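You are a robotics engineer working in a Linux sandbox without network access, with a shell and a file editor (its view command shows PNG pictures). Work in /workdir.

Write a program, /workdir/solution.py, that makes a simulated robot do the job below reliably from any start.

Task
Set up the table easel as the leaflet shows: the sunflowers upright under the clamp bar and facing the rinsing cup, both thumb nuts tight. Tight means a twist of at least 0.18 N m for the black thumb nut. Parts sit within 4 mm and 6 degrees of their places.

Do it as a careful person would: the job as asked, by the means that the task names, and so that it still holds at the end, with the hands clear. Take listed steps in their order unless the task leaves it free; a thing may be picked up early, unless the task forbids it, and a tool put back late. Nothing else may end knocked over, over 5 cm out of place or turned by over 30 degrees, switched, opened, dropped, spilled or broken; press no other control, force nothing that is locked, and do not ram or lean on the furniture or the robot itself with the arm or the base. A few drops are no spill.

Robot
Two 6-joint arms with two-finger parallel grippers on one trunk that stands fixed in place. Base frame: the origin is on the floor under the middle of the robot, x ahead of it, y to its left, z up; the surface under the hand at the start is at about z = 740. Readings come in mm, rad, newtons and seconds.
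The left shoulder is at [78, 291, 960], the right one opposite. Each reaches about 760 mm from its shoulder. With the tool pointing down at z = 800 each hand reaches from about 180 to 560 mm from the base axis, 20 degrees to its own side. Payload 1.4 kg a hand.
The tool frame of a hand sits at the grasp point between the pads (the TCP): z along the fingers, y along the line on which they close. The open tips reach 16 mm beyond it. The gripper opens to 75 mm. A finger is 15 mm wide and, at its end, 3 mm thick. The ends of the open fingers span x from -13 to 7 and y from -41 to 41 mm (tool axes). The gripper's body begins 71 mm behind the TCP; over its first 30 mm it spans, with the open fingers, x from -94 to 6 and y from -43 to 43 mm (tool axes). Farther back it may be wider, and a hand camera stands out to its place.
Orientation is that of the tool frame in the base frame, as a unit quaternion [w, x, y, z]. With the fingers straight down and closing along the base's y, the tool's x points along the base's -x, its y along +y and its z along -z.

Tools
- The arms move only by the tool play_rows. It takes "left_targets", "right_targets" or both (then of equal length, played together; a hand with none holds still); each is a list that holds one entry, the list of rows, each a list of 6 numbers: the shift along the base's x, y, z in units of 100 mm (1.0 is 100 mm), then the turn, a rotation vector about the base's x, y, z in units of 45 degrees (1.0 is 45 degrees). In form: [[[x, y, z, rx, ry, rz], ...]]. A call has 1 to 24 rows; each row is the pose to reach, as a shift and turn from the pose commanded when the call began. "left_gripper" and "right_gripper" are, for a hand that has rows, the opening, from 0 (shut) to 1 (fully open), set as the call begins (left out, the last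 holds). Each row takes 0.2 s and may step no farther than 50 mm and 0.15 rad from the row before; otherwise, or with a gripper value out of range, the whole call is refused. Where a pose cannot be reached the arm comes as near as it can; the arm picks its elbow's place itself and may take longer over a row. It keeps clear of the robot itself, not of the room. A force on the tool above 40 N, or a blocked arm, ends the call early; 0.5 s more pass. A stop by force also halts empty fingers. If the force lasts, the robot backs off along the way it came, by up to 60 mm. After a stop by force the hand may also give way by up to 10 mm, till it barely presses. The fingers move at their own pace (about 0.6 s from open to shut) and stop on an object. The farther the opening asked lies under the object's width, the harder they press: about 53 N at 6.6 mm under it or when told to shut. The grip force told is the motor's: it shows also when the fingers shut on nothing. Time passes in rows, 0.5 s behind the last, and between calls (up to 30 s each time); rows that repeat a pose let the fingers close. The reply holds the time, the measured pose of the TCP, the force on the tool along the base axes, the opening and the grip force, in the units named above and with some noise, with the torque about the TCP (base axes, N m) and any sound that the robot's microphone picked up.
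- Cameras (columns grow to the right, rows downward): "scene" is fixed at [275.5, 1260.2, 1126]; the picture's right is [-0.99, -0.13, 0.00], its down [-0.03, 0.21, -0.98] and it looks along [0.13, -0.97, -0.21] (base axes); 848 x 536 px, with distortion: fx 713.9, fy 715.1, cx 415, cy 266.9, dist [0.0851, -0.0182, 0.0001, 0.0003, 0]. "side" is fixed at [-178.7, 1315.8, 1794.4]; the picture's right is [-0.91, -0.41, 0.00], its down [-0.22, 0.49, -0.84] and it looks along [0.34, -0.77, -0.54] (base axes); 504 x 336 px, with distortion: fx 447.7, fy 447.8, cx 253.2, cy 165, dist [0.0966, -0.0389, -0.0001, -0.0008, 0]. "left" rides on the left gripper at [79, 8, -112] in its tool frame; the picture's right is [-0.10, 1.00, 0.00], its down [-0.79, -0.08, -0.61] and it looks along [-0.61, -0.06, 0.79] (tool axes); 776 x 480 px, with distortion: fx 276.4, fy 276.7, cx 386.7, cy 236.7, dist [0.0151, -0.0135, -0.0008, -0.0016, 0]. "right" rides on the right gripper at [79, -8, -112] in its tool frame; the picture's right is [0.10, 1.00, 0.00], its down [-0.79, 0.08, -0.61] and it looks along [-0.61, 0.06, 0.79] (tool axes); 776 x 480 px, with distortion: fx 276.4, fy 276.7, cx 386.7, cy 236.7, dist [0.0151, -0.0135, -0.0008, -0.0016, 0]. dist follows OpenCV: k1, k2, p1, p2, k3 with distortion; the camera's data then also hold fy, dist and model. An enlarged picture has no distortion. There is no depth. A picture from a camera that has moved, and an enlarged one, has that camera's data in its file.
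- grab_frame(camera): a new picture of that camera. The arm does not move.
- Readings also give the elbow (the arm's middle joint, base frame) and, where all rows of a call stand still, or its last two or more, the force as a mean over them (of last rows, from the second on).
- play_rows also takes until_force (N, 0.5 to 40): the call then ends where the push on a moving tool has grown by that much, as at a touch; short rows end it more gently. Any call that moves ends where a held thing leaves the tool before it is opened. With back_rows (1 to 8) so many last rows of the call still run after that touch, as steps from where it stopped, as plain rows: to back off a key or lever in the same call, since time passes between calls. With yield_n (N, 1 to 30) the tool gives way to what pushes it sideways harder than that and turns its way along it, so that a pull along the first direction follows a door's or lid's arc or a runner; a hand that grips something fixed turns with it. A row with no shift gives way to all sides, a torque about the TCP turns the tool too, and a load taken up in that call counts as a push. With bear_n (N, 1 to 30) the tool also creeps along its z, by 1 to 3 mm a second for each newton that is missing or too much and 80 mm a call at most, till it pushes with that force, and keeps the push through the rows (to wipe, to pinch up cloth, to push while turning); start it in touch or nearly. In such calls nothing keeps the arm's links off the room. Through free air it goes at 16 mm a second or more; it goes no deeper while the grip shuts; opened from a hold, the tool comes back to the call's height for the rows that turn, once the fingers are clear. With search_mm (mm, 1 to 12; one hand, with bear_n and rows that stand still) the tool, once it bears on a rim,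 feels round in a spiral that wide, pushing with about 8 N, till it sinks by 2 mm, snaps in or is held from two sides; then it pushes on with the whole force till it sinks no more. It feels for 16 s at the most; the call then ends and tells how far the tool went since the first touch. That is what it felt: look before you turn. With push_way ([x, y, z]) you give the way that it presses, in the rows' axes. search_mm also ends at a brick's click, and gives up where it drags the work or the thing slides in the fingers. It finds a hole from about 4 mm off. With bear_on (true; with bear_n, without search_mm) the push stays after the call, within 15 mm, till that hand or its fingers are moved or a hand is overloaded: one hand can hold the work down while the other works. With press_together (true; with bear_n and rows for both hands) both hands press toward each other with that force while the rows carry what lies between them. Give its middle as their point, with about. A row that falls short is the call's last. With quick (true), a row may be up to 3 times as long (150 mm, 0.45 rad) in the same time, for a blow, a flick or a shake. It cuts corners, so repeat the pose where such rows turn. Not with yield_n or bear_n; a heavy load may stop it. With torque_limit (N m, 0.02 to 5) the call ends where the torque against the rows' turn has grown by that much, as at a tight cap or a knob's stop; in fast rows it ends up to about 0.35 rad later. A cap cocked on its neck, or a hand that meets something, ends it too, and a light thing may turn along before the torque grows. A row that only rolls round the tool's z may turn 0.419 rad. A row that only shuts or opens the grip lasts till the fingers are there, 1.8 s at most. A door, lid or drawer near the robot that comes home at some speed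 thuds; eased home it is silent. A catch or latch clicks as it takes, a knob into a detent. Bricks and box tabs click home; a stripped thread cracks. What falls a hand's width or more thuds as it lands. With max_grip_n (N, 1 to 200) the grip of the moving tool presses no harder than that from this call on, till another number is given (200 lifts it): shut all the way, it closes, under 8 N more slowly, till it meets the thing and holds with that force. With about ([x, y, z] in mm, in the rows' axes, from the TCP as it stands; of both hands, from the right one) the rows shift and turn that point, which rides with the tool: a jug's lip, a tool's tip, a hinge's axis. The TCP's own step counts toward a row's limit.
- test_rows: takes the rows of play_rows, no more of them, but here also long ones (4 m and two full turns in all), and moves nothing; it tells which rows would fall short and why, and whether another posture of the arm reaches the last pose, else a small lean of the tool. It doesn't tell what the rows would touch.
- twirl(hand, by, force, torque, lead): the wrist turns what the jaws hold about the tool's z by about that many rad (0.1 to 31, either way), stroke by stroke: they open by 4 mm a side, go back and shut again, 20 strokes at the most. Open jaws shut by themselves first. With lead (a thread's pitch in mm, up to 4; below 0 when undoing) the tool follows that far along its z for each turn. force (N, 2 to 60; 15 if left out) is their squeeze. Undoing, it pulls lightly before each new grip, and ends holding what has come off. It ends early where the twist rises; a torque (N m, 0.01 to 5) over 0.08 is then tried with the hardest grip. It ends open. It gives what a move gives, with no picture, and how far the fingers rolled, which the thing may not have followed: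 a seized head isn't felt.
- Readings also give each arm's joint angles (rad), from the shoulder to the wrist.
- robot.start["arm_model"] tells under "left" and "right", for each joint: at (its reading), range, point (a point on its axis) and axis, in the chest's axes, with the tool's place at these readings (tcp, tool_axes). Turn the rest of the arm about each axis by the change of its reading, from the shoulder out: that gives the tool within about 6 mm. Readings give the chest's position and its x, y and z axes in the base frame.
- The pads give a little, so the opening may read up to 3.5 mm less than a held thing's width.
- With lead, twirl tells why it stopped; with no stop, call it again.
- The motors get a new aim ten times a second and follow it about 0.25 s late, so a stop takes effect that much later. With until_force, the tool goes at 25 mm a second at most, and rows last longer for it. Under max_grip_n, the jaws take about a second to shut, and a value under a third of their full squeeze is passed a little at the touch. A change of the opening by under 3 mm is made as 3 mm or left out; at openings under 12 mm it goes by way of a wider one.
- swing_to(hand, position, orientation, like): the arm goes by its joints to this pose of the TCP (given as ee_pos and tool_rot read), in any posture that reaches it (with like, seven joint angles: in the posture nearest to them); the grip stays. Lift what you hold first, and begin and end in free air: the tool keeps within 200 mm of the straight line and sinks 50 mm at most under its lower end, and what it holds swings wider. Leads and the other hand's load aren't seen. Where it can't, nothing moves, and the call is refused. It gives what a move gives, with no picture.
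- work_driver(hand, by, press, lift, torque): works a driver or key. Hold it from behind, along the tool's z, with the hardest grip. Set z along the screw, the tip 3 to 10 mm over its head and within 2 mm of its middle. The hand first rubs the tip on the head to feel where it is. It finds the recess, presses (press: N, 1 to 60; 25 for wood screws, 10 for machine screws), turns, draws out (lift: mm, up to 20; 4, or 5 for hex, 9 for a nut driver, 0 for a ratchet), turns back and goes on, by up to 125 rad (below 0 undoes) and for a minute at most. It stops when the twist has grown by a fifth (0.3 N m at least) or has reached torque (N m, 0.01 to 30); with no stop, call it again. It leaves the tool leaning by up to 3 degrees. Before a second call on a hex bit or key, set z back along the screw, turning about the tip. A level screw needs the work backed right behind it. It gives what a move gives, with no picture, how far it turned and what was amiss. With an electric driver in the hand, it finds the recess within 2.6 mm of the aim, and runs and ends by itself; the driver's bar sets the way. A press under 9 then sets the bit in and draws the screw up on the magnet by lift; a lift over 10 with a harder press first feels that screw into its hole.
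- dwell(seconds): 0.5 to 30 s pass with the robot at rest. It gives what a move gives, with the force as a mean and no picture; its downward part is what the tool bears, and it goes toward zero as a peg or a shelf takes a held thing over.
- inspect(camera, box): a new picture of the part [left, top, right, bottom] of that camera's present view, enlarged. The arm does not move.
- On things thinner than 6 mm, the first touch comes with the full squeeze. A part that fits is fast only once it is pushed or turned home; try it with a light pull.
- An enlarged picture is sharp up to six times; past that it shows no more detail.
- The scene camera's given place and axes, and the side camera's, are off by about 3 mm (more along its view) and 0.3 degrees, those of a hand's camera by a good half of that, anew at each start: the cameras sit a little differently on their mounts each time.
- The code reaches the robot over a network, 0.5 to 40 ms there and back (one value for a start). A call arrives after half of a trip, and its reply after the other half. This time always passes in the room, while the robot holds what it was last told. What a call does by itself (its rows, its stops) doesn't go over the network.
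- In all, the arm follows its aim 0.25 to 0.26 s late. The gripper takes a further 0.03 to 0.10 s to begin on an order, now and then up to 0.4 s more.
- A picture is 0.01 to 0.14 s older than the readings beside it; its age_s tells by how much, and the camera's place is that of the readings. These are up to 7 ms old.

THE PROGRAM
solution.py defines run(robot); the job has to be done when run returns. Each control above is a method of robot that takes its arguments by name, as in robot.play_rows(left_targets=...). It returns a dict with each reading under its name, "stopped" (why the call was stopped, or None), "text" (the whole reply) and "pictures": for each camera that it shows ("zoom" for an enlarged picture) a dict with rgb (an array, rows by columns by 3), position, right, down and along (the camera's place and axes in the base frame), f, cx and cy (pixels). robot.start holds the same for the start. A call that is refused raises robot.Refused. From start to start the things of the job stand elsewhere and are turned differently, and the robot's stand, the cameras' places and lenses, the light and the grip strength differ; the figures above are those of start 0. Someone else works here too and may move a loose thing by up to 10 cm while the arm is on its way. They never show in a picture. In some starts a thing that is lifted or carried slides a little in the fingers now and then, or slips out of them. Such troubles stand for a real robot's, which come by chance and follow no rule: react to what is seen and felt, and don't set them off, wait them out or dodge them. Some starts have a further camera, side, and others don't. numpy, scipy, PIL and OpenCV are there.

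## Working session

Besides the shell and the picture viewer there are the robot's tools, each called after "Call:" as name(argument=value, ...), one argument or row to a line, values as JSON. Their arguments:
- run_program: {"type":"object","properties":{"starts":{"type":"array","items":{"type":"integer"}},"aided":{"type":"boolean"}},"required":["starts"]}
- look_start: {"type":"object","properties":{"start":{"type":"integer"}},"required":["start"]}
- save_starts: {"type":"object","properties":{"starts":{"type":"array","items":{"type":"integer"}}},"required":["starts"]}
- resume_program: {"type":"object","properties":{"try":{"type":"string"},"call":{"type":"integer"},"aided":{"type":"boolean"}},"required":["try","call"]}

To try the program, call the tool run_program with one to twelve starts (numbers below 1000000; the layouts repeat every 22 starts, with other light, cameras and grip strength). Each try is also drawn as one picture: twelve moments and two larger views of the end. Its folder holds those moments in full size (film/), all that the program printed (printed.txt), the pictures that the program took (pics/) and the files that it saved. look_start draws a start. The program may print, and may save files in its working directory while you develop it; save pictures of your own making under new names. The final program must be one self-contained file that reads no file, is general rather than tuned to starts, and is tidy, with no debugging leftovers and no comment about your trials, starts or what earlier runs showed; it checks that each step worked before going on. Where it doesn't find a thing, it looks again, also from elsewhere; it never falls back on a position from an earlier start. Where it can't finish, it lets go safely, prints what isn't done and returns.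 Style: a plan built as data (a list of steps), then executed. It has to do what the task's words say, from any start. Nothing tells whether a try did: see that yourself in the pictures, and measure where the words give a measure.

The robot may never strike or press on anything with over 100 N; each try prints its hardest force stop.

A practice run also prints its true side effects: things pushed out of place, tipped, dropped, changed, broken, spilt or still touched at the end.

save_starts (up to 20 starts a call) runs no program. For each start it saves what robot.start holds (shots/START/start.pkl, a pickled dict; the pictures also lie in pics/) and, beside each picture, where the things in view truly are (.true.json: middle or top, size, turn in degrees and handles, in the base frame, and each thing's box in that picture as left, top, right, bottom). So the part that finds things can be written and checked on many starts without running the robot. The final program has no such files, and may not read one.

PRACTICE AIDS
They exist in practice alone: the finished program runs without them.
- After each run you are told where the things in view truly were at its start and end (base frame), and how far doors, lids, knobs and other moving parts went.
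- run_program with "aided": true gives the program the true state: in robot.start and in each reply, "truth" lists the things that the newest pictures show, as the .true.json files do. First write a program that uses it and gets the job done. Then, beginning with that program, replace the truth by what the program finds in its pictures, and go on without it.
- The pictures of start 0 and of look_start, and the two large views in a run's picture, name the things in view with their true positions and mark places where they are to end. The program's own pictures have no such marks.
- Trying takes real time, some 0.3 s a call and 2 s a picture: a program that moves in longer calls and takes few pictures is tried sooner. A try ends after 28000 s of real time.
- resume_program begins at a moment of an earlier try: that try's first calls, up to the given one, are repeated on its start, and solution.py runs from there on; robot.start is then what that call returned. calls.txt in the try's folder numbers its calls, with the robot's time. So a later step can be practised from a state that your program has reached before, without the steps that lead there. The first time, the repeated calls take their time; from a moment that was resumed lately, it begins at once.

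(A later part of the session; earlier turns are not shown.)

```bash
cd /workdir && cat src/g_grasps.py src/f_rig.py src/k_nuts.py
```

```text
# ---------------------------------------------------------------- grasps and seats

PAD = np.array([-1.0, 0.0, 8.0])
Grasps = namedtuple("Grasps", "poses widths worth")
Seat = namedtuple("Seat", "pose mouths bases")


def turns_of(count):
    return np.array([pose(R=rot(EZ * 2 * math.pi * k / count)) for k in range(count)])


SYMMETRY = {kind: turns_of(dict(post=2, head=2, cup=24, nut=24).get(kind, 1)) for kind in SHAPES}


def grasp_pose(point, closing, down, lean):
    along = rot(closing * lean) @ down
    return pose(point, np.column_stack([np.cross(closing, along), closing, along])) @ pose(-PAD)


def build_grasps(kind):
    """Tool poses in a part's frame, as an array [grasp, symmetry], with their widths and how good they are."""
    found = []

    def add(point, closing, down, leans, width, worth, lift=True, sides=(1, -1)):
        for lean in np.array(leans) * DEG:
            rise = -down * 8.0 * (abs(math.cos(lean)) + abs(math.sin(lean))) * lift
            for side in sides:
                found.append((grasp_pose(point + rise, side * closing, down, side * lean), width, worth - 0.3 * lean ** 2))

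    leans = (-52, -46, -38, -28, -15, 0, 15, 28, 38, 46, 52)
    if kind == "post":
        for z in (45, 80, 105, 135, 170, 205):
            add(np.array([0, 4.5, z]), EX, EY, (-30, -20, -10, 0, 10, 20, 35, 48), 26 if z < SHOULDER else 18, -abs(z - 90) / 200)
    elif kind == "nut":
        add(3.0 * EZ, EY, -EZ, leans, 28, 0.0, sides=(1,))
    elif kind == "cup":
        add(24.0 * EZ, EY, -EZ, leans, 48, 0.0, sides=(1,))
        add(32.0 * EZ, EY, -EZ, (-61, -58, -55, 46, 52, 58, 64), 48, -0.2, sides=(1,))
    elif kind == "canvas":
        for x in (-30, -15, 0, 15, 30):
            add(np.array([x, 0, 118.0]), EY, -EZ, (-52, -46, -38, -28, -20, -10, 0, 10, 20, 28, 38, 46, 52), 15, -abs(x) / 200, lift=False)
        for x, z, some in ((83, 118, (15, 28, 40, 52, 62, 72, 82, 92)), (83, 85, (62, 72, 82, 92))):
            for s in (1, -1):
                add(np.array([s * x, 0.0, z]), EY, -EZ, s * np.array(some), 15, -0.2, lift=False)
    else:
        middle, width, floor, spots, arm = dict(foot=(0, 44, 21, (0, 30, 60, 95), 90), ledge=(-11, 50, 4, (0, 30, 86, 96), 250),
                                                clamp=(-12, 52, 3, (0, 25, 50, 70), 200), head=(0, 24, 2.5, (0, 30, 72), 200))[kind]
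        for x in sorted({sign * spot for spot in spots for sign in (1, -1)}):
            add(np.array([x, middle, floor]), EY, -EZ, leans, width, -abs(x) / arm, sides=(1,) if kind == "head" else (1, -1))
    poses, widths, worth = (np.array(column) for column in zip(*found))
    return Grasps(SYMMETRY[kind] @ poses[:, None], widths, worth)


GRASPS = {kind: build_grasps(kind) for kind in ("foot", "post", "ledge", "canvas", "clamp", "head", "nut", "cup")}


def build_seats():
    """Where each part belongs in the foot's frame, what it rests on, and the openings on its way down.

    An opening is given by the part's height above its place as it gets there, and by the play (mm) that it has.
    """
    base, posts = BEAM_TOP - MORTISE, ("post1", "post2")
    canvas, top, tip = base + SHOULDER + 26 - LEDGE_GROOVE, base + POST_TOP, base + STUD_TOP
    rows = dict(post1=((-POST_X, 0, base), [(BEAM_TOP, 0.5)], ("foot",)),
                post2=((POST_X, 0, base), [(BEAM_TOP, 0.5)], ("foot",)),
                ledge=((0, 0, base + SHOULDER), [(tip, 2.5), (top, 0.5)], posts),
                canvas=((0, GROOVE_Y, canvas), [(canvas + LEDGE_GROOVE, 0.7)], ("ledge",)),
                clamp=((0, 0, canvas + 130 - CLAMP_GROOVE), [(tip, 2.5), (top, 0.5), (canvas + 130, None)], posts),
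                head=((0, 0, top), [(tip, 0.6)], posts),
                nut1=((-POST_X, 0, top + 14), [(tip, 0.5)], posts[:1]),
                nut2=((POST_X, 0, top + 14), [(tip, 0.5)], posts[1:]),
                cup=((0, RECESS_Y, PLATE_TOP - RECESS), [(PLATE_TOP, 0.7)], ("foot",)))
    return {name: Seat(pose(place), [(z - place[2], play) for z, play in mouths], bases)
            for name, (place, mouths, bases) in rows.items()}


SEATS = build_seats()
# ---------------------------------------------------------------- moving and looking

ROW_SHIFT, ROW_TURN, ROWS = 49.0, 0.147, 24
FRICTION = np.array([0.2, 0.75, 0.65, 0.55, 0.5, 0.4]) * DEG
FLEX, ASTRAY = 0.08, 9.0 * DEG
STIFFNESS = np.array([70.0, 70.0, 60.0, 18.0, 22.0, 14.0]) * 1000


class Setback(Exception):
    """Something did not work out."""


class Drive:
    """Keeps, for one arm, the commanded pose and how far each joint trails its command."""

    def __init__(self, hand, q):
        self.hand, self.aim = hand, forward(hand, q)
        self.way, self.wanted = np.zeros(6), q
        self.lead = np.column_stack([np.zeros(6), FRICTION])
        self.spread = np.array([np.diag([0.5 * DEG, 0.2 * DEG]) ** 2] * 6)

    def command(self, path, way):
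        """The commanded poses that drag the joints along a path, and the ways in which they last move."""
        if slack(path).min() < min(slack(path[0]), 0.0) - 0.02:
            raise Setback(f"the {self.hand} arm cannot reach so far")
        commands, last = [], path[0].copy()
        way = way.copy()
        for q in path[1:]:
            moving = np.abs(q - last) > 0.02 * DEG
            way[moving], last[moving] = np.sign(q - last)[moving], q[moving]
            commands.append(q + self.lead[:, 0] + way * self.lead[:, 1])
        return forward(self.hand, np.clip(commands, Q_LOW + 0.002, Q_HIGH - 0.002)), way

    def learn(self, before, q):
        trail, travel = inverse(self.hand, self.aim) - q, min(np.linalg.norm(q - before), 1.0)
        for k in np.flatnonzero(self.way):
            self.spread[k] += np.diag([0.3 * DEG, 0.1 * DEG]) ** 2 * (travel + 0.03)
            h = np.array([1.0, self.way[k]])
            gain = self.spread[k] @ h / (h @ self.spread[k] @ h + (0.18 * DEG) ** 2)
            self.lead[k] += gain * (trail[k] - h @ self.lead[k])
            self.spread[k] -= np.outer(gain, h @ self.spread[k])
        self.lead[:, 1] = np.clip(self.lead[:, 1], 0.5 * FRICTION, 2.0 * FRICTION)

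    def reset(self, q):
        """After a stop the command is only known to lie near the arm."""
        self.aim, self.way = forward(self.hand, q), np.zeros(6)
        self.lead[:, 0] = 0.0
        self.spread[:, 0, 0] += (0.7 * DEG) ** 2


class Rig:
    def __init__(self, robot, world):
        self.robot, self.world, self.reply = robot, world, robot.start
        self.drives = {hand: Drive(hand, world.q[hand]) for hand in SIDE}

    def read(self, reply):
        self.reply = reply
        for hand in SIDE:
            q = joints_of(hand, reply[hand + "_joint angles"])
            points, axes, T = chain(hand, q)
            J = np.cross(axes, T[:3, 3] - points).T
            self.world.moved(hand, q + J.T @ np.linalg.solve(J @ J.T + 4000 * np.eye(3), reply[hand + "_ee_pos"] - T[:3, 3]))
            self.world.opening[hand] = reply[hand + "_width"]
        return reply.get("stopped")

    def play(self, hand, poses, opening=None, **options):
        """Send commanded poses as rows; tells why the robot stopped early, if it did."""
        drive, steps = self.drives[hand], []
        for A, B in zip([drive.aim, *poses], poses):
            d, r = gap(A, B)
            n = int(max(np.linalg.norm(d) / ROW_SHIFT, np.linalg.norm(r) / ROW_TURN)) + 1
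            steps += [between(A, B, k / n) for k in range(1, n + 1)]
        self.world.flexed(hand, np.zeros(6))
        if opening is not None:
            options[hand + "_gripper"] = float(np.clip(opening / 75.0, 0.0, 1.0))
        for first in range(0, len(steps), ROWS):
            rows = [np.r_[d / 100, r / (45 * DEG)].tolist() for d, r in (gap(drive.aim, T) for T in steps[first:first + ROWS])]
            try:
                stopped = self.read(self.robot.play_rows(**{hand + "_targets": [rows]}, **options))
            except self.robot.Refused as refusal:
                raise Setback(f"a move was refused: {refusal}") from None
            drive.aim = steps[first:first + ROWS][-1]
            if not stopped and np.abs(inverse(hand, drive.aim) - self.world.q[hand]).max() > ASTRAY:
                stopped = "it fell short of its aim"
            if stopped:
                drive.reset(self.world.q[hand])
                return stopped
        return None

    def follow(self, hand, postures, pace=1.0, **options):
        """Move through the postures, at a share of the top speed and gently at both ends."""
        drive, before = self.drives[hand], self.world.q[hand]
        corners = [before, *postures]
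        fine = np.vstack([before] + [np.linspace(a, b, int(np.abs(b - a).max() / 0.02) + 2)[1:]
                                     for a, b in zip(corners, corners[1:])])
        T = forward(hand, fine)
        turns = np.arccos(np.clip(((T[1:, :3, :3] * T[:-1, :3, :3]).sum((1, 2)) - 1) / 2, -1, 1))
        shifts = np.linalg.norm(np.diff(T[:, :3, 3], axis=0), axis=1)
        length = np.r_[0.0, np.cumsum(np.maximum(shifts / 42.0, turns / 0.125) + 1e-9)] / pace
        count = int(length[-1] + 1.9) if length[-1] > 0.3 else 1
        speeds = np.minimum(np.minimum(np.arange(count) + 1.0, count - np.arange(count) - 0.4) / 2, 1.0)
        times = np.r_[0.0, np.cumsum(speeds)] / speeds.sum() * length[-1]
        path = np.column_stack([np.interp(times, length, column) for column in fine.T])
        poses, drive.way = drive.command(path, drive.way)
        stopped = self.play(hand, poses, **options)
        if not stopped:
            drive.learn(before, self.world.q[hand])
        return stopped

    def slide(self, hand, *targets, pace=0.6, **options):
        """Move the tool on straight lines through true poses."""
        poses = []
        for A, B in zip([self.world.tool(hand), *targets], targets):
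            d, r = gap(A, B)
            n = int(max(np.linalg.norm(d) / 12.0, np.linalg.norm(r) / 0.06)) + 1
            poses += [between(A, B, k / n) for k in range(1, n + 1)]
        return self.follow(hand, self.world.joints(hand, np.array(poses)), pace, **options)

    def settle(self, hand, T, point, shift=0.4, turn=0.4, tries=5):
        """Bring the tool to a pose so that a point fixed to it is within `shift` mm sideways; tells how far off it is."""
        for attempt in range(tries + 1):
            now = self.world.tool(hand)
            miss = apply(now @ inv(T), point) - point
            off = max(np.linalg.norm(miss * (1, 1, 0.4)), np.linalg.norm(gap(now, T)[1]) / DEG * shift / turn)
            if off < shift or attempt == tries or self.slide(hand, T, pace=0.3):
                return off

    def bear(self, hand, poses, point, force, **options):
        """Move through true poses in touch with something, pushing at a point with a force besides."""
        drive, q = self.drives[hand], self.world.q[hand]
        points, axes, _ = chain(hand, q)
        strain = np.cross(axes, point - points) @ force / STIFFNESS
        path = np.vstack([q, self.world.joints(hand, np.array(poses)) + strain])
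        commands, drive.way = drive.command(path, drive.way)
        stopped = self.play(hand, commands, **options)
        self.world.flexed(hand, FLEX * (self.world.q[hand] - path[-1]))
        return stopped

    def grip(self, hand, opening, rows=1, **options):
        return self.play(hand, [self.drives[hand].aim] * rows, opening, **options)

    def picture(self, camera, box=None):
        if box is None:
            picture = self.robot.grab_frame(camera=camera)["pictures"][camera]
        else:
            picture = self.robot.inspect(camera=camera, box=box)["pictures"]["zoom"]
        return View(picture)
# ---------------------------------------------------------------- turning the nuts

THREAD, LEAD = 6.2, 1.0
TWIST, DRAG = 0.3, 0.15
Effort = namedtuple("Effort", "grip press")
SPIN, DRAW = Effort(20.0, 2.0), Effort(200.0, 7.0)


class Wrench:
    """Turns a nut about its stud, stroke by stroke."""

    def __init__(self, hands):
        self.hands, self.rig, self.world, self.planner = hands, hands.rig, hands.world, hands.planner

    @staticmethod
    def arc(seat, tool, start, end):
        """The poses of a tool that goes clockwise round a nut's seat from one angle to another."""
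        return np.array([seat @ pose(R=rot(-EZ * a)) @ tool for a in np.linspace(start, end, int(abs(end - start) / 0.135) + 2)])

    def turn(self, hand, seat, tool, start, end, press, **options):
        """Turn the gripped nut while pressing on it; tells why the arm stopped, if it did."""
        return self.rig.bear(hand, self.arc(seat, tool, start, end)[1:], seat[:3, 3], -press * EZ, **options)

    def start(self, hand):
        """Work the held nut onto the tip of its stud, give it a first turn and let go."""
        hands, part = self.hands, self.world.held(hand)
        (mouth, play), = SEATS[part.name].mouths
        if not hands.caught(part):
            hands.align(hand, part, mouth, play)
        for _ in range(4):
            if not hands.caught(part):
                hands.sink(hand, part, THREAD + 0.7, 2.5)
                hands.examine(hand, part, 1.0)
        if hands.caught(part):
            seat = hands.seat(part, hands.height(part) - 0.5)
            hands.check(hand, self.turn(hand, seat, inv(part.local), 0.0, FIRST_STROKE * NOTCH, SPIN.press))
            hands.examine(hand, part, 1.0)
        if not hands.caught(part):
            raise Setback("the nut does not go on its stud")
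        hands.release(hand, hands.foot)
        hands.suppose(part, THREAD - LEAD * FIRST_STROKE * NOTCH / (2 * math.pi))

    def tighten(self, part):
        """Spin a nut down its thread, draw it tight and look that it sits on the bar."""
        hands, height = self.hands, np.clip(self.hands.height(part), 0.0, THREAD)
        hold, stroke = self.planner.stroke(part, hands.seat(part, height / 2))
        hand, twists, stiff = hold.hand, [DRAG] * 3, False
        self.approach(part, hold, height, stroke)
        for _ in range(int((height + 3.0) / LEAD * 2 * math.pi / stroke)):
            near = stiff or height < 0.45 + LEAD * stroke / (2 * math.pi)
            seat = self.take(part, hold, max(height, 0.0), (DRAW if near else SPIN).grip)
            if near:
                tight = self.draw(hand, seat, hold.tool, stroke, twists)
            else:
                tight, stiff = False, self.turn(hand, seat, hold.tool, 0.0, stroke, SPIN.press, torque_limit=TWIST)
            hands.open(hand, hold.width)
            angle = np.clip(wrap(-yaw_of(inv(seat) @ self.world.tool(hand) @ inv(hold.tool)) - stroke / 2) + stroke / 2, 0.0, stroke)
            height -= LEAD * angle / (2 * math.pi)
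            if tight:
                hands.withdraw(hand)
                return hands.inspect(part, [hand, OTHER[hand]] + hands.eyes.fixed)
            hands.slide(hand, *self.arc(seat, hold.tool, angle, 0.0)[1:], pace=1.0)
            hands.suppose(part, max(height, 0.0))
            hands.disturb(2.0 if near or stiff else 0.6)
            hands.confirm([hands.foot], [hand] + ["scene", OTHER[hand]] * bool(near or stiff), hands.focus(part, 0.0))
        raise Setback("the nut does not get tight")

    def approach(self, part, hold, height, stroke):
        hands, world, hand = self.hands, self.world, hold.hand
        arc = world.joints(hand, self.arc(hands.seat(part, height), hold.tool, 0.0, stroke))
        hands.travel(hand, world.joints(hand, backoff(hands.seat(part, height) @ hold.tool, 55.0)), hold.width + 0.7 * GAPE, arc)
        hands.disturb(2.0)
        hands.confirm([hands.foot], [hand, "scene"], hands.focus(part, 0.0))
        hands.slide(hand, backoff(hands.seat(part, height) @ hold.tool, 15.0), pace=0.4)
        hands.confirm([hands.foot], [hand], hands.focus(part, 0.0))
        hands.slide(hand, hands.seat(part, height) @ hold.tool, pace=0.3)

    def take(self, part, hold, height, force):
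        """Shut the fingers on a nut that is on its stud; returns the nut's seat at that height."""
        seat = self.hands.seat(part, height)
        self.rig.settle(hold.hand, seat @ hold.tool, seat[:3, 3], 1.4, 1.5, 2)
        if not self.hands.squeeze(hold.hand, hold.width, force):
            self.rig.grip(hold.hand, hold.width + GAPE)
            part.sure = False
            raise Setback("the fingers did not get hold of the nut")
        return seat

    def draw(self, hand, seat, tool, stroke, twists):
        """Turn in small steps; tells whether the twist, less the arm's own drag, came up to TWIST."""
        angle, recent = 0.0, [0.0, 0.0]
        while angle < stroke and min(recent[-2:]) < TWIST:
            step = min((2.0 if recent[-1] > 0.1 else 6.0) * DEG, stroke - angle + 1e-6)
            self.hands.check(hand, self.turn(hand, seat, tool, angle, angle + step, DRAW.press))
            reply, lever = self.rig.reply, self.world.tool(hand)[:3, 3] - seat[:3, 3]
            twist = reply[hand + "_ft_torque"][2] + np.cross(lever / 1000, reply[hand + "_contact_force"])[2]
            recent.append(twist - np.median(twists))
            twists += [twist] * int(recent[-1] < 0.1)
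            angle += step
        return min(recent[-2:]) >= TWIST
```

```bash
cd /workdir && cat src/e_space.py && cat mock.py && cat exp/log.py exp/y2.py && cat b.sh mk.py ed.py
```

```text
# ---------------------------------------------------------------- room to move

CRUISE, DICE = 20.0, np.random.default_rng(0)
JOINT_COST = np.array([1.6, 1.4, 1.2, 0.9, 0.9, 0.7])


class Space:
    """What one arm, with this opening and this load, has to keep clear of.

    `load` is a list of (shape, pose in the tool's frame); `scene` maps parts to their poses.
    """

    def __init__(self, world, hand, opening, load=(), scene=None, alone=False, trunk=True):
        self.world, self.hand, self.load = world, hand, list(load)
        if scene is None:
            scene = {part: world.place(part) for part in world.present() if world.carrier(part) != hand}
        skin = hand_skin(opening)
        self.own = len(skin)
        self.points = np.vstack([skin] + [apply(local, shape.skin) for shape, local in load])
        self.spare = np.zeros(len(self.points))
        self.spare[:self.own] = np.clip(-0.07 * skin[:, 2], 0.0, 7.0)
        self.centre = (self.points.min(0) + self.points.max(0)) / 2
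        self.radius = np.linalg.norm(self.points - self.centre, axis=1).max() + 40.0
        self.bodies = [(solid, inv(T), 8.0 if part.kind == "leaflet" else 0.0)
                       for part, T in scene.items() for solid in part.shape.solids]
        self.bodies += [(solid, np.eye(4), 5.0) for solid in TRUNK + SURROUNDINGS if trunk]
        self.other = None if alone else world.balls(OTHER[hand])

    def hand_clearance(self, T):
        """The least gap (mm, 40 at most) between the hand or its load and the things around, for an array of poses."""
        P, centre = apply(T, self.points), apply(T, self.centre[None])[:, 0]
        gaps = np.minimum((P[..., 2] - self.spare).min(1) - TABLE, 40.0)
        for solid, back, extra in self.bodies:
            near = solid.distance(apply(back, centre)) < self.radius
            if near.any():
                distances = solid.distance(apply(back, P[near])) - self.spare - extra
                gaps[near] = np.minimum(gaps[near], distances.min(1))
        return gaps

    def clearance(self, q):
        """The same for the whole arm, for an array of postures."""
        T = self.world.tool(self.hand, q)
        P = apply(T, self.points)
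        balls, radii = self.world.balls(self.hand, q, palm=False)
        gaps = np.minimum(self.hand_clearance(T), (balls[..., 2] - radii).min(1) - 8.0 - TABLE)
        for solid, back, extra in self.bodies:
            gaps = np.minimum(gaps, (solid.distance(apply(back, balls[:, 3:])) - radii[3:]).min(1) - 6.0 - extra)
        gaps = np.minimum(gaps, self.gap_to_balls(P[:, :self.own:3], balls[:, :5], radii[:5]) + 5.0)
        if self.load:
            gaps = np.minimum(gaps, self.gap_to_balls(P[:, self.own::2], balls[:, :12], radii[:12]))
        if self.other is not None:
            gaps = np.minimum(gaps, self.gap_to_other(q))
        return gaps

    def gap_to_other(self, q):
        centres, sizes = self.other
        balls, radii = self.world.balls(self.hand, q, palm=False)
        links = (np.linalg.norm(balls[:, :, None] - centres, axis=-1) - radii[:, None] - sizes).min((1, 2))
        return np.minimum(links, self.gap_to_balls(apply(self.world.tool(self.hand, q), self.points[::2]), centres[None], sizes)) - 8.0

    @staticmethod
    def gap_to_balls(P, centres, radii):
        squares = (P * P).sum(-1)[..., None] - 2 * P @ centres.swapaxes(1, 2) + (centres * centres).sum(-1)[:, None]
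        return (np.sqrt(np.maximum(squares.min(1), 0.0)) - radii).min(1)

    def route(self, start, goal, tries=500):
        """Postures that lead from start to goal by free straight stretches in joint space, or None."""
        ends = np.array([start, goal])
        tight = np.minimum(self.clearance(ends), CRUISE) - 2.0
        narrow = min(slack(ends).min() - 0.01, 0.03)

        def free(a, b):
            """The postures on the way from a to b, as far as it is free, and whether that is all the way."""
            q = np.linspace(a, b, int(span(b - a) / 0.06) + 3)
            need = np.minimum((tight + 35.0 * span(q[:, None] - ends)).min(1), CRUISE)
            for first in range(1, len(q), 5):
                some = slice(first, first + 5)
                blocked = (self.clearance(q[some]) < need[some]) | (slack(q[some]) < narrow)
                if blocked.any():
                    return q[:first + blocked.argmax()], False
            return q, True

        def grow(tree, target):
            """A tree holds ways from one end; lengthen the one that ends nearest to the target."""
            way = tree[span(np.array([way[-1] for way in tree]) - target).argmin()]
            q, arrived = free(way[-1], target)
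            tree += [way + [posture] for posture in q[1:][::-1][0 if arrived else 1::5][::-1]]
            return way + [target] if arrived else None

        if free(start, goal)[1]:
            return [start, goal]
        trees = [[[start]], [[goal]]]
        for k in range(tries):
            tree, count = trees[k % 2], len(trees[k % 2])
            grow(tree, self.near(tree[DICE.integers(count)][-1]))
            rest = len(tree) > count and grow(trees[1 - k % 2], tree[-1][-1])
            if rest:
                way = tree[-1] + rest[-2::-1]
                return straightened(way[::-1] if k % 2 else way, lambda a, b: free(a, b)[1])
        return None

    def near(self, q):
        """A posture to try from q: by the joints, or with the tool shifted (mostly up and back) and turned about the vertical."""
        if DICE.random() < 0.35:
            return np.clip(q + DICE.normal(0, 0.6, 6) / JOINT_COST, Q_LOW, Q_HIGH)
        T = forward(self.hand, q)
        shift = DICE.normal(50 * EZ - 40 * T[:3, 2], 70) * DICE.uniform(0.4, 1.6)
        return inverse(self.hand, shifted(turned(T, DICE.normal(0, 0.5) * DICE.random() * EZ, T[:3, 3]), shift))


def span(step):
    return np.linalg.norm(step * JOINT_COST, axis=-1)


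def straightened(way, free):
    """The way without needless corners, and with those that stay drawn in."""
    for _ in range(3):
        short, done = [way[0]], 0
        for k in range(1, len(way)):
            if k > done:
                done = next((j for j in range(len(way) - 1, k, -1) if free(short[-1], way[j])), k)
                short.append(way[done])
        way = short
        for k in range(1, len(way) - 1):
            corner = way[k] + DICE.uniform(0.2, 0.5) * ((way[k - 1] + way[k + 1]) / 2 - way[k])
            if free(way[k - 1], corner) and free(corner, way[k + 1]):
                way[k] = corner
    return way
import pickle, json, glob, time, os, sys
import solution as S, numpy as np
from scipy.spatial.transform import Rotation
WIDTH=[0]
if hasattr(S,'Hands'):
    _shut=S.Hands.shut
    def shut(self,part,hold,*a): WIDTH[0]=hold.width-0.8; return _shut(self,part,hold,*a)
    S.Hands.shut=shut; S.World.see=lambda *a,**k:{}; S.FRICTION*=0.01; S.KEEP[0]=False
    def scan(self,*a):
        if not self.world.parts['foot'].known: S.aid_init(self.world,self.rig.robot.start['truth'],1.0); leaflet(self.world)
        for p in self.world.present(): p.sure=True
    S.Finder.scan=scan; S.Eyes.watch=lambda *a,**k:[]; _sink=S.Hands.sink; S.STIFFNESS*=1000
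if hasattr(S,'Wrench'):
    _draw=S.Wrench.draw
    def draw(self,hand,*a):
        m=self.rig.robot._r; m.r[hand+'_ft_torque']=[0,0,0.6 if len(a[-1])>10 else 0.1]; r=_draw(self,hand,*a); m.r[hand+'_ft_torque']=[0,0,0]; return r
    S.Wrench.draw=draw
def leaflet(w):
    p=w.parts['leaflet']
    if p.known: return
    plan=S.FloorPlan({q:w.place(q) for q in w.present()},np.array([[0,-800,0],[1100,-800,0],[1100,800,0],[0,800,0.]]))
    rng=np.random.default_rng(int(abs(w.parts['cup'].local[0,3])))
    for k in range(300):
        T=S.flat_pose(rng.uniform(650,780+k/3),rng.uniform(-220,55),rng.uniform(-101,-81)*S.DEG)
        if plan.room(p.shape,T[None],99)[0]>15: break
    w.put(p,None,T,S.doubt(1,1))
class Mock:
    Refused=type('Refused',(Exception,),{})
    def __init__(s,n):
        s.start=pickle.load(open(f'/workdir/shots/{n}/start.pkl','rb'))
        th={}
        for f in glob.glob(f'/workdir/shots/{n}/pics/*.true.json'):
            for t in json.load(open(f))['things']: th[(t['name'],tuple(t['centre']))]=t
        s.start['truth']=list(th.values()); s.n=0; s.rows=0; s.r=dict(s.start,**{'left_mean force':[0,0,0],'right_mean force':[0,0,0]},left_ft_torque=[0,0,0],right_ft_torque=[0,0,0],time=0,stopped=None,pictures={},text='')
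        s.T={h:S.forward(h,S.joints_of(h,s.start[h+'_joint angles'])) for h in S.SIDE}
    def play_rows(s,**k):
        s.n+=1
        for h in S.SIDE:
            if h+'_targets' in k:
                rows=np.array(k[h+'_targets'][0]); s.rows+=len(rows); assert len(rows)<=24
                r=rows[-1]; T=s.T[h]; s.T[h]=T=S.pose(T[:3,3]+100*r[:3],S.rot(r[3:]*np.pi/4)@T[:3,:3]); q=S.inverse(h,T); sg=S.SIDE[h]
                s.r[h+'_joint angles']=[-sg*q[0],q[1],0,q[2],q[3],sg*q[4]+np.pi/2,sg*q[5]]; s.r[h+'_ee_pos']=list(T[:3,3])
                if h+'_gripper' in k: s.r[h+'_width']=75*k[h+'_gripper'] or WIDTH[0]; s.r[h+'_grasp_force']=50
        return dict(s.r)
    def adopt(s,rig):
        for h in S.SIDE:
            s.T[h]=rig.drives[h].aim; s.play_rows(**{h+'_targets':[[[0]*6]],h+'_gripper':rig.world.opening[h]/75})
    def dwell(s,**k): return dict(s.r)
    def pic(s,c): p=dict(s.start['pictures'][c]); p['rgb']=p['rgb']*0; return p
    def grab_frame(s,camera): s.n+=1; return dict(pictures={camera:s.pic(camera)})
    def inspect(s,camera,box): s.n+=1; return dict(pictures={'zoom':s.pic(camera)})
if __name__=='__main__':
    os.chdir('/tmp')
    for n in map(int,sys.argv[1:]):
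        m=Mock(n); t=time.time(); S.run(m); print(n,m.n,m.rows,round(time.time()-t),flush=True); os.system(f'mkdir -p mk{n}; mv log.txt step*.pkl mk{n}/')
import functools
_T0 = time.time()
def _desc(a):
    if isinstance(a, Part): return a.name
    if isinstance(a, Hold): return f"<{a.hand} pad {apply(a.tool, PAD).round()} z {a.tool[:3, 2].round(1)} tilt {a.tilt / DEG:.0f} s {a.score:.1f}>"
    if isinstance(a, Haul): return f'<{a.hand} from {apply(a.tools[0], FINGERTIPS[0]).round()} to {apply(a.tools[-1], FINGERTIPS[0]).round()} z {a.tools[0][:3, 2].round(1)} end {_desc(a.end)}>'
    if isinstance(a, np.ndarray): return f'({a[:3, 3].round()} {yaw_of(a) / DEG:.0f})' if a.shape == (4, 4) else f'arr{a.shape}'
    if isinstance(a, (list, tuple)): return '[' + ' '.join(map(_desc, a)) + ']'
    return f'{a:.2f}' if isinstance(a, float) else str(a)
RIG = [None]
def stamp():
    r = RIG[0]; return f"[{r.robot.n} {r.reply['time']:.0f}s {time.time() - _T0:.0f}r]"
def traced(cls, name, after=None, before=True):
    f = getattr(cls, name)
    @functools.wraps(f)
    def g(self, *a, **k):
        if before: print(stamp(), name, ' '.join(map(_desc, a)), flush=True)
        r = f(self, *a, **k)
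        if after: after(self, r, *a, **k)
        return r
    setattr(cls, name, g)
HANDS = [None]
def state(hand):
    H = HANDS[0]; p = H.world.held(hand); r = H.rig.reply
    if not p or p.name not in SEATS: return ''
    try: h = H.height(p)
    except TypeError: return ''
    D = inv(H.seat(p, h)) @ H.world.place(p)
    return f"h {h:.1f} d {D[:2, 3]} r {rotvec(D[:3, :3]) / DEG} F {np.array(r[hand + '_contact_force'])} M {np.array(r[hand + '_ft_torque'])}"
def inhand(hand):
    H = HANDS[0]; p = H.world.held(hand); D = pose(-PAD) @ p.local @ H.grips[hand].tool @ pose(PAD)
    return f"inhand {D[:3, 3]} {rotvec(D[:3, :3]) / DEG} foot {H.world.place(H.foot)[:2, 3]} {yaw_of(H.world.place(H.foot)) / DEG:.1f}"
for _n in ('lose', 'trace', 'lift_out', 'grasp', 'put_down', 'haul', 'move_foot', 'bring', 'align', 'sink', 'release', 'park', 'station'): traced(Hands, _n)
traced(Hands, 'shut', lambda s, r, p, h, *a: print('   shut', s.world.opening[h.hand], s.rig.reply[h.hand + '_grasp_force']), False)
traced(Hands, 'review', lambda s, r, h, *a, **k: print('  ', inhand(h), state(h)[:45]), False)
traced(Hands, 'inspect', lambda s, r, p, c: print('   SEATED', p.name, np.array(s.misfit(p, 0.0)), rel(s.world, p, s.foot)), False)
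traced(Rig, "bear", lambda s, r, h, poses, point, force, **k: s.world.held(h) and print(f"     bear {len(poses)} {-force[2]:.0f}N", state(h)), False)
traced(Rig, 'settle', lambda s, r, h, *a: print(f'     settle {r:.2f}', state(h)), False)
_reconsider = Eyes.reconsider
def _reconsider_logged(self, parts, verdicts, before):
    if all(v.clear for v in verdicts): return verdicts
    n = RIG[0].robot.n; keep, KEEP[0] = KEEP[0], False; w = self.world; was = {p: w.place(p) for p in parts}
    if keep: pickle.dump(dict(world=world_dump(w), before=before, parts=[p.name for p in parts], views=[({**{a: b for a, b in v.__dict__.items() if a not in ('rgb', 'smooth')}, 'png': cv2.imencode('.png', v.rgb)[1]}, c) for v, c in self.views]), open(f'case{n:04d}.pkl', 'wb'))
    r = _reconsider(self, parts, verdicts, before); KEEP[0] = keep
    print('     DOUBT', n, '; '.join(f"{p.name} {a.best:.2f}/{a.found:.0f} -> {b.best:.2f}/{b.found:.0f} {b.clear} moved {np.abs(apply(w.place(p), p.shape.corners) - apply(was[p], p.shape.corners)).max():.1f}" for p, a, b in zip(parts, verdicts, r) if not a.clear))
    if keep and r is not verdicts:
        for k, (v, c) in enumerate(self.views): cv2.imwrite(f'o{n:04d}_{k}.jpg', overlay(w, v, c), [cv2.IMWRITE_JPEG_QUALITY, 85])
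    return r
Eyes.reconsider = _reconsider_logged
def world_dump(w):
    return dict(world={a: b for a, b in w.__dict__.items() if a not in ('parts', 'lens')},
                lens={c: {a: b for a, b in v.__dict__.items() if a not in ('rgb', 'smooth')} for c, v in w.lens.items()},
                parts={c: {**{a: b for a, b in p.__dict__.items() if a not in ('shape', 'parent')}, 'parent': ('P', p.parent.name) if isinstance(p.parent, Part) else p.parent} for c, p in w.parts.items()})
KEEP = [True]
def _saw(w, r, view, camera, parts=None):
    n = RIG[0].robot.n
    print(f'     see {n} {camera}', ' '.join(f'{k}:{f.found:.2f}' for k, f in r.items()))
    if KEEP[0]: cv2.imwrite(f'o{n:04d}.jpg', overlay(w, view, camera), [cv2.IMWRITE_JPEG_QUALITY, 85])
traced(World, 'see', _saw, False)
traced(Rig, 'grip', lambda s, r, h, o, *a, **k: print(f"     grip {o:.0f} -> {s.world.opening[h]} {s.reply[h + '_grasp_force']}N t {s.reply['time']}"), False)
traced(Finder, 'scan', lambda s, r, *a: print('   scanned:', ' '.join(f"{p.name}{apply(s.world.place(p), p.shape.middle).round().astype(int).tolist()}{yaw_of(s.world.place(p)) / DEG:.0f}".replace(' ', '') if p.sure else p.name + ':?' for p in s.world.parts.values())), False)
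traced(Job, 'recover')
traced(Wrench, 'start'); traced(Wrench, 'tighten'); traced(Wrench, 'approach')
def _turned(s, r, hand, seat, tool, start, end, press, **k):
    D = inv(seat) @ s.world.tool(hand) @ inv(tool); rep = s.rig.reply; lever = s.world.tool(hand)[:3, 3] - seat[:3, 3]
    tw = rep[hand + '_ft_torque'][2] + np.cross(lever / 1000, rep[hand + '_contact_force'])[2]
    print(f"     TURN {end / DEG:.0f} got {-yaw_of(D) / DEG:.1f} d {D[:3, 3]} tilt {math.acos(min(D[2, 2], 1)) / DEG:.1f} F {np.array(rep[hand + '_contact_force'])} M {np.array(rep[hand + '_ft_torque'])} tw {tw:.2f} w {rep[hand + '_width']} {'SOUND ' + rep['text'][-80:] if 'sound' in rep['text'].lower() else ''}")
traced(Wrench, 'turn', _turned, False)
traced(Wrench, 'take', lambda s, r, p, hold, h, f: print(stamp(), f"TAKE h {h:.2f} seen {s.hands.height(p):.1f} w {s.world.opening[hold.hand]} foot {s.world.place(s.hands.foot)[:2, 3]} {yaw_of(s.world.place(s.hands.foot)) / DEG:.1f} q {(s.world.q[hold.hand] / DEG).round()}"), False)
def _sited(s, r, here, names, patience=12):
    if patience == 12:
        site = r[1][1][-1] if r[1] else here
        print(stamp(), f'SITE {_desc(here)} -> {_desc(site)} score {r[0]:.1f} evals {len(s.ratings)}', ' '.join(f'{n}:{s.ratings.get((site.tobytes(), n), 0):.1f}' for n in names))
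traced(Siting, 'best', _sited, False)
_tighten = Wrench.tighten
def _tighten_once(self, part):
    try: _tighten(self, part)
    except Setback as e:
        if 'get tight' not in str(e): raise
        print('making ready: NOT TIGHT'); self.hands.withdraw(min(SIDE, key=lambda h: np.linalg.norm(self.world.tool(h)[:3, 3] - self.world.place(part)[:3, 3])))
Wrench.tighten = _tighten_once
import sys, traceback, os
RESUME = {}
UNTIL = None
def snapshot(job, name, k):
    parts = job.rig, job.eyes, job.finder
    robot, views, reply = job.rig.robot, job.eyes.views, job.rig.reply
    job.rig.robot, job.eyes.views = None, []
    job.rig.reply = {a: b for a, b in reply.items() if a not in ('pictures', 'truth')}
    w = job.world
    d = dict(k=k, n=robot.n, world={a: b for a, b in w.__dict__.items() if a not in ('parts', 'lens')},
             lens={c: {a: b for a, b in v.__dict__.items() if a not in ('rgb', 'smooth')} for c, v in w.lens.items()},
             parts={c: {**{a: b for a, b in p.__dict__.items() if a not in ('shape', 'parent')}, 'parent': ('P', p.parent.name) if isinstance(p.parent, Part) else p.parent} for c, p in w.parts.items()},
             drives={h: dict(v.__dict__) for h, v in job.rig.drives.items()}, rim=job.planner.rim, patches=job.finder.patches,
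             grips={h: tuple(v) for h, v in job.hands.grips.items()}, reply=job.rig.reply)
    pickle.dump(d, open(name + '.pkl', 'wb')); print(f'## saved {name} at call {robot.n}')
    job.rig.robot, job.eyes.views, job.rig.reply = robot, views, reply
def restore(robot, path):
    d = pickle.load(open(path, 'rb'))
    class First: start = pickle.load(open('/workdir/shots/0/start.pkl', 'rb'))
    job = Job(First); w = job.world; job.rig.robot = Spy(robot, d['n']); job.rig.reply = d['reply']
    w.__dict__.update(d['world']); w.lens = {}
    for c, v in d['lens'].items(): w.lens[c] = View.__new__(View); w.lens[c].__dict__.update(v)
    job.eyes.fixed = [c for c in ('scene', 'side') if c in w.lens]
    for c, v in d['parts'].items():
        w.parts[c].__dict__.update(v)
        if isinstance(v['parent'], tuple): w.parts[c].parent = w.parts[v['parent'][1]]
    for h, v in d['drives'].items(): job.rig.drives[h].__dict__.update(v)
    job.planner.rim, job.finder.patches, job.hands.grips = d['rim'], d['patches'], {h: Hold(*v) for h, v in d['grips'].items()}
    if type(robot).__name__ == 'Mock': robot.adopt(job.rig)
    return job, d['k']
_bring = Hands.bring
def _bring_and_save(self, hand):
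    _bring(self, hand); snapshot(JOB[0], 'over_' + self.world.held(hand).name, JOB[1])
Hands.bring = _bring_and_save
JOB = [None, 0]
def run(robot):
    out = sys.stdout; sys.stdout = open('log.txt', 'w', buffering=1); last = 'done'
    path = open('/workdir/resume.txt').read().strip() if 'arm_model' not in robot.start or robot.start['time'] > 0.5 else None
    try:
        job, first = restore(robot, path) if path else (Job(Spy(robot)), 0)
        RIG[0], HANDS[0], JOB[0] = job.rig, job.hands, job
        for k, step in list(enumerate(PLAN))[first:]:
            if UNTIL and step.part == UNTIL: break
            JOB[1] = k; print('=====', stamp(), step.text)
            if not job.carry_out(step): last = 'GAVE UP: ' + step.text; break
            snapshot(job, f'step{k:02d}', k + 1)
    except BaseException:
        traceback.print_exc(file=sys.stdout); last = 'CRASH: ' + traceback.format_exc().strip().split('\n')[-1]
    sys.stdout = out
    setbacks = [l.strip()[-75:] for l in open('log.txt') if any(l.startswith(s.text + ':') for s in PLAN) or l.startswith('making')]
    print(last, '|', len(setbacks), 'setbacks', setbacks[:2])
#!/bin/bash
cd /workdir; python3 build.py ${1:-6000} src/*.py exp/aid.py exp/dev.py exp/log.py exp/y2.py
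import sys, os, io, contextlib
from mock import *
from solution import *
def job_at(n, k, d='/tmp/mk%d'):
    m=Mock(n); job,_=S.restore(m, (d%n)+f'/step{k:02d}.pkl'); S.RIG[0],S.HANDS[0],S.JOB[0]=job.rig,job.hands,job
    os.chdir('/tmp'); return job
quiet=lambda: contextlib.redirect_stdout(io.StringIO())
def sub(path, old, new, count=1):
    path='/workdir/src/'+path+'.py' if '/' not in path else path
    s=open(path).read()
    assert s.count(old)>=1, (path, old)
    assert count!=1 or s.count(old)==1, (path, old, s.count(old))
    open(path,'w').write(s.replace(old,new))
```

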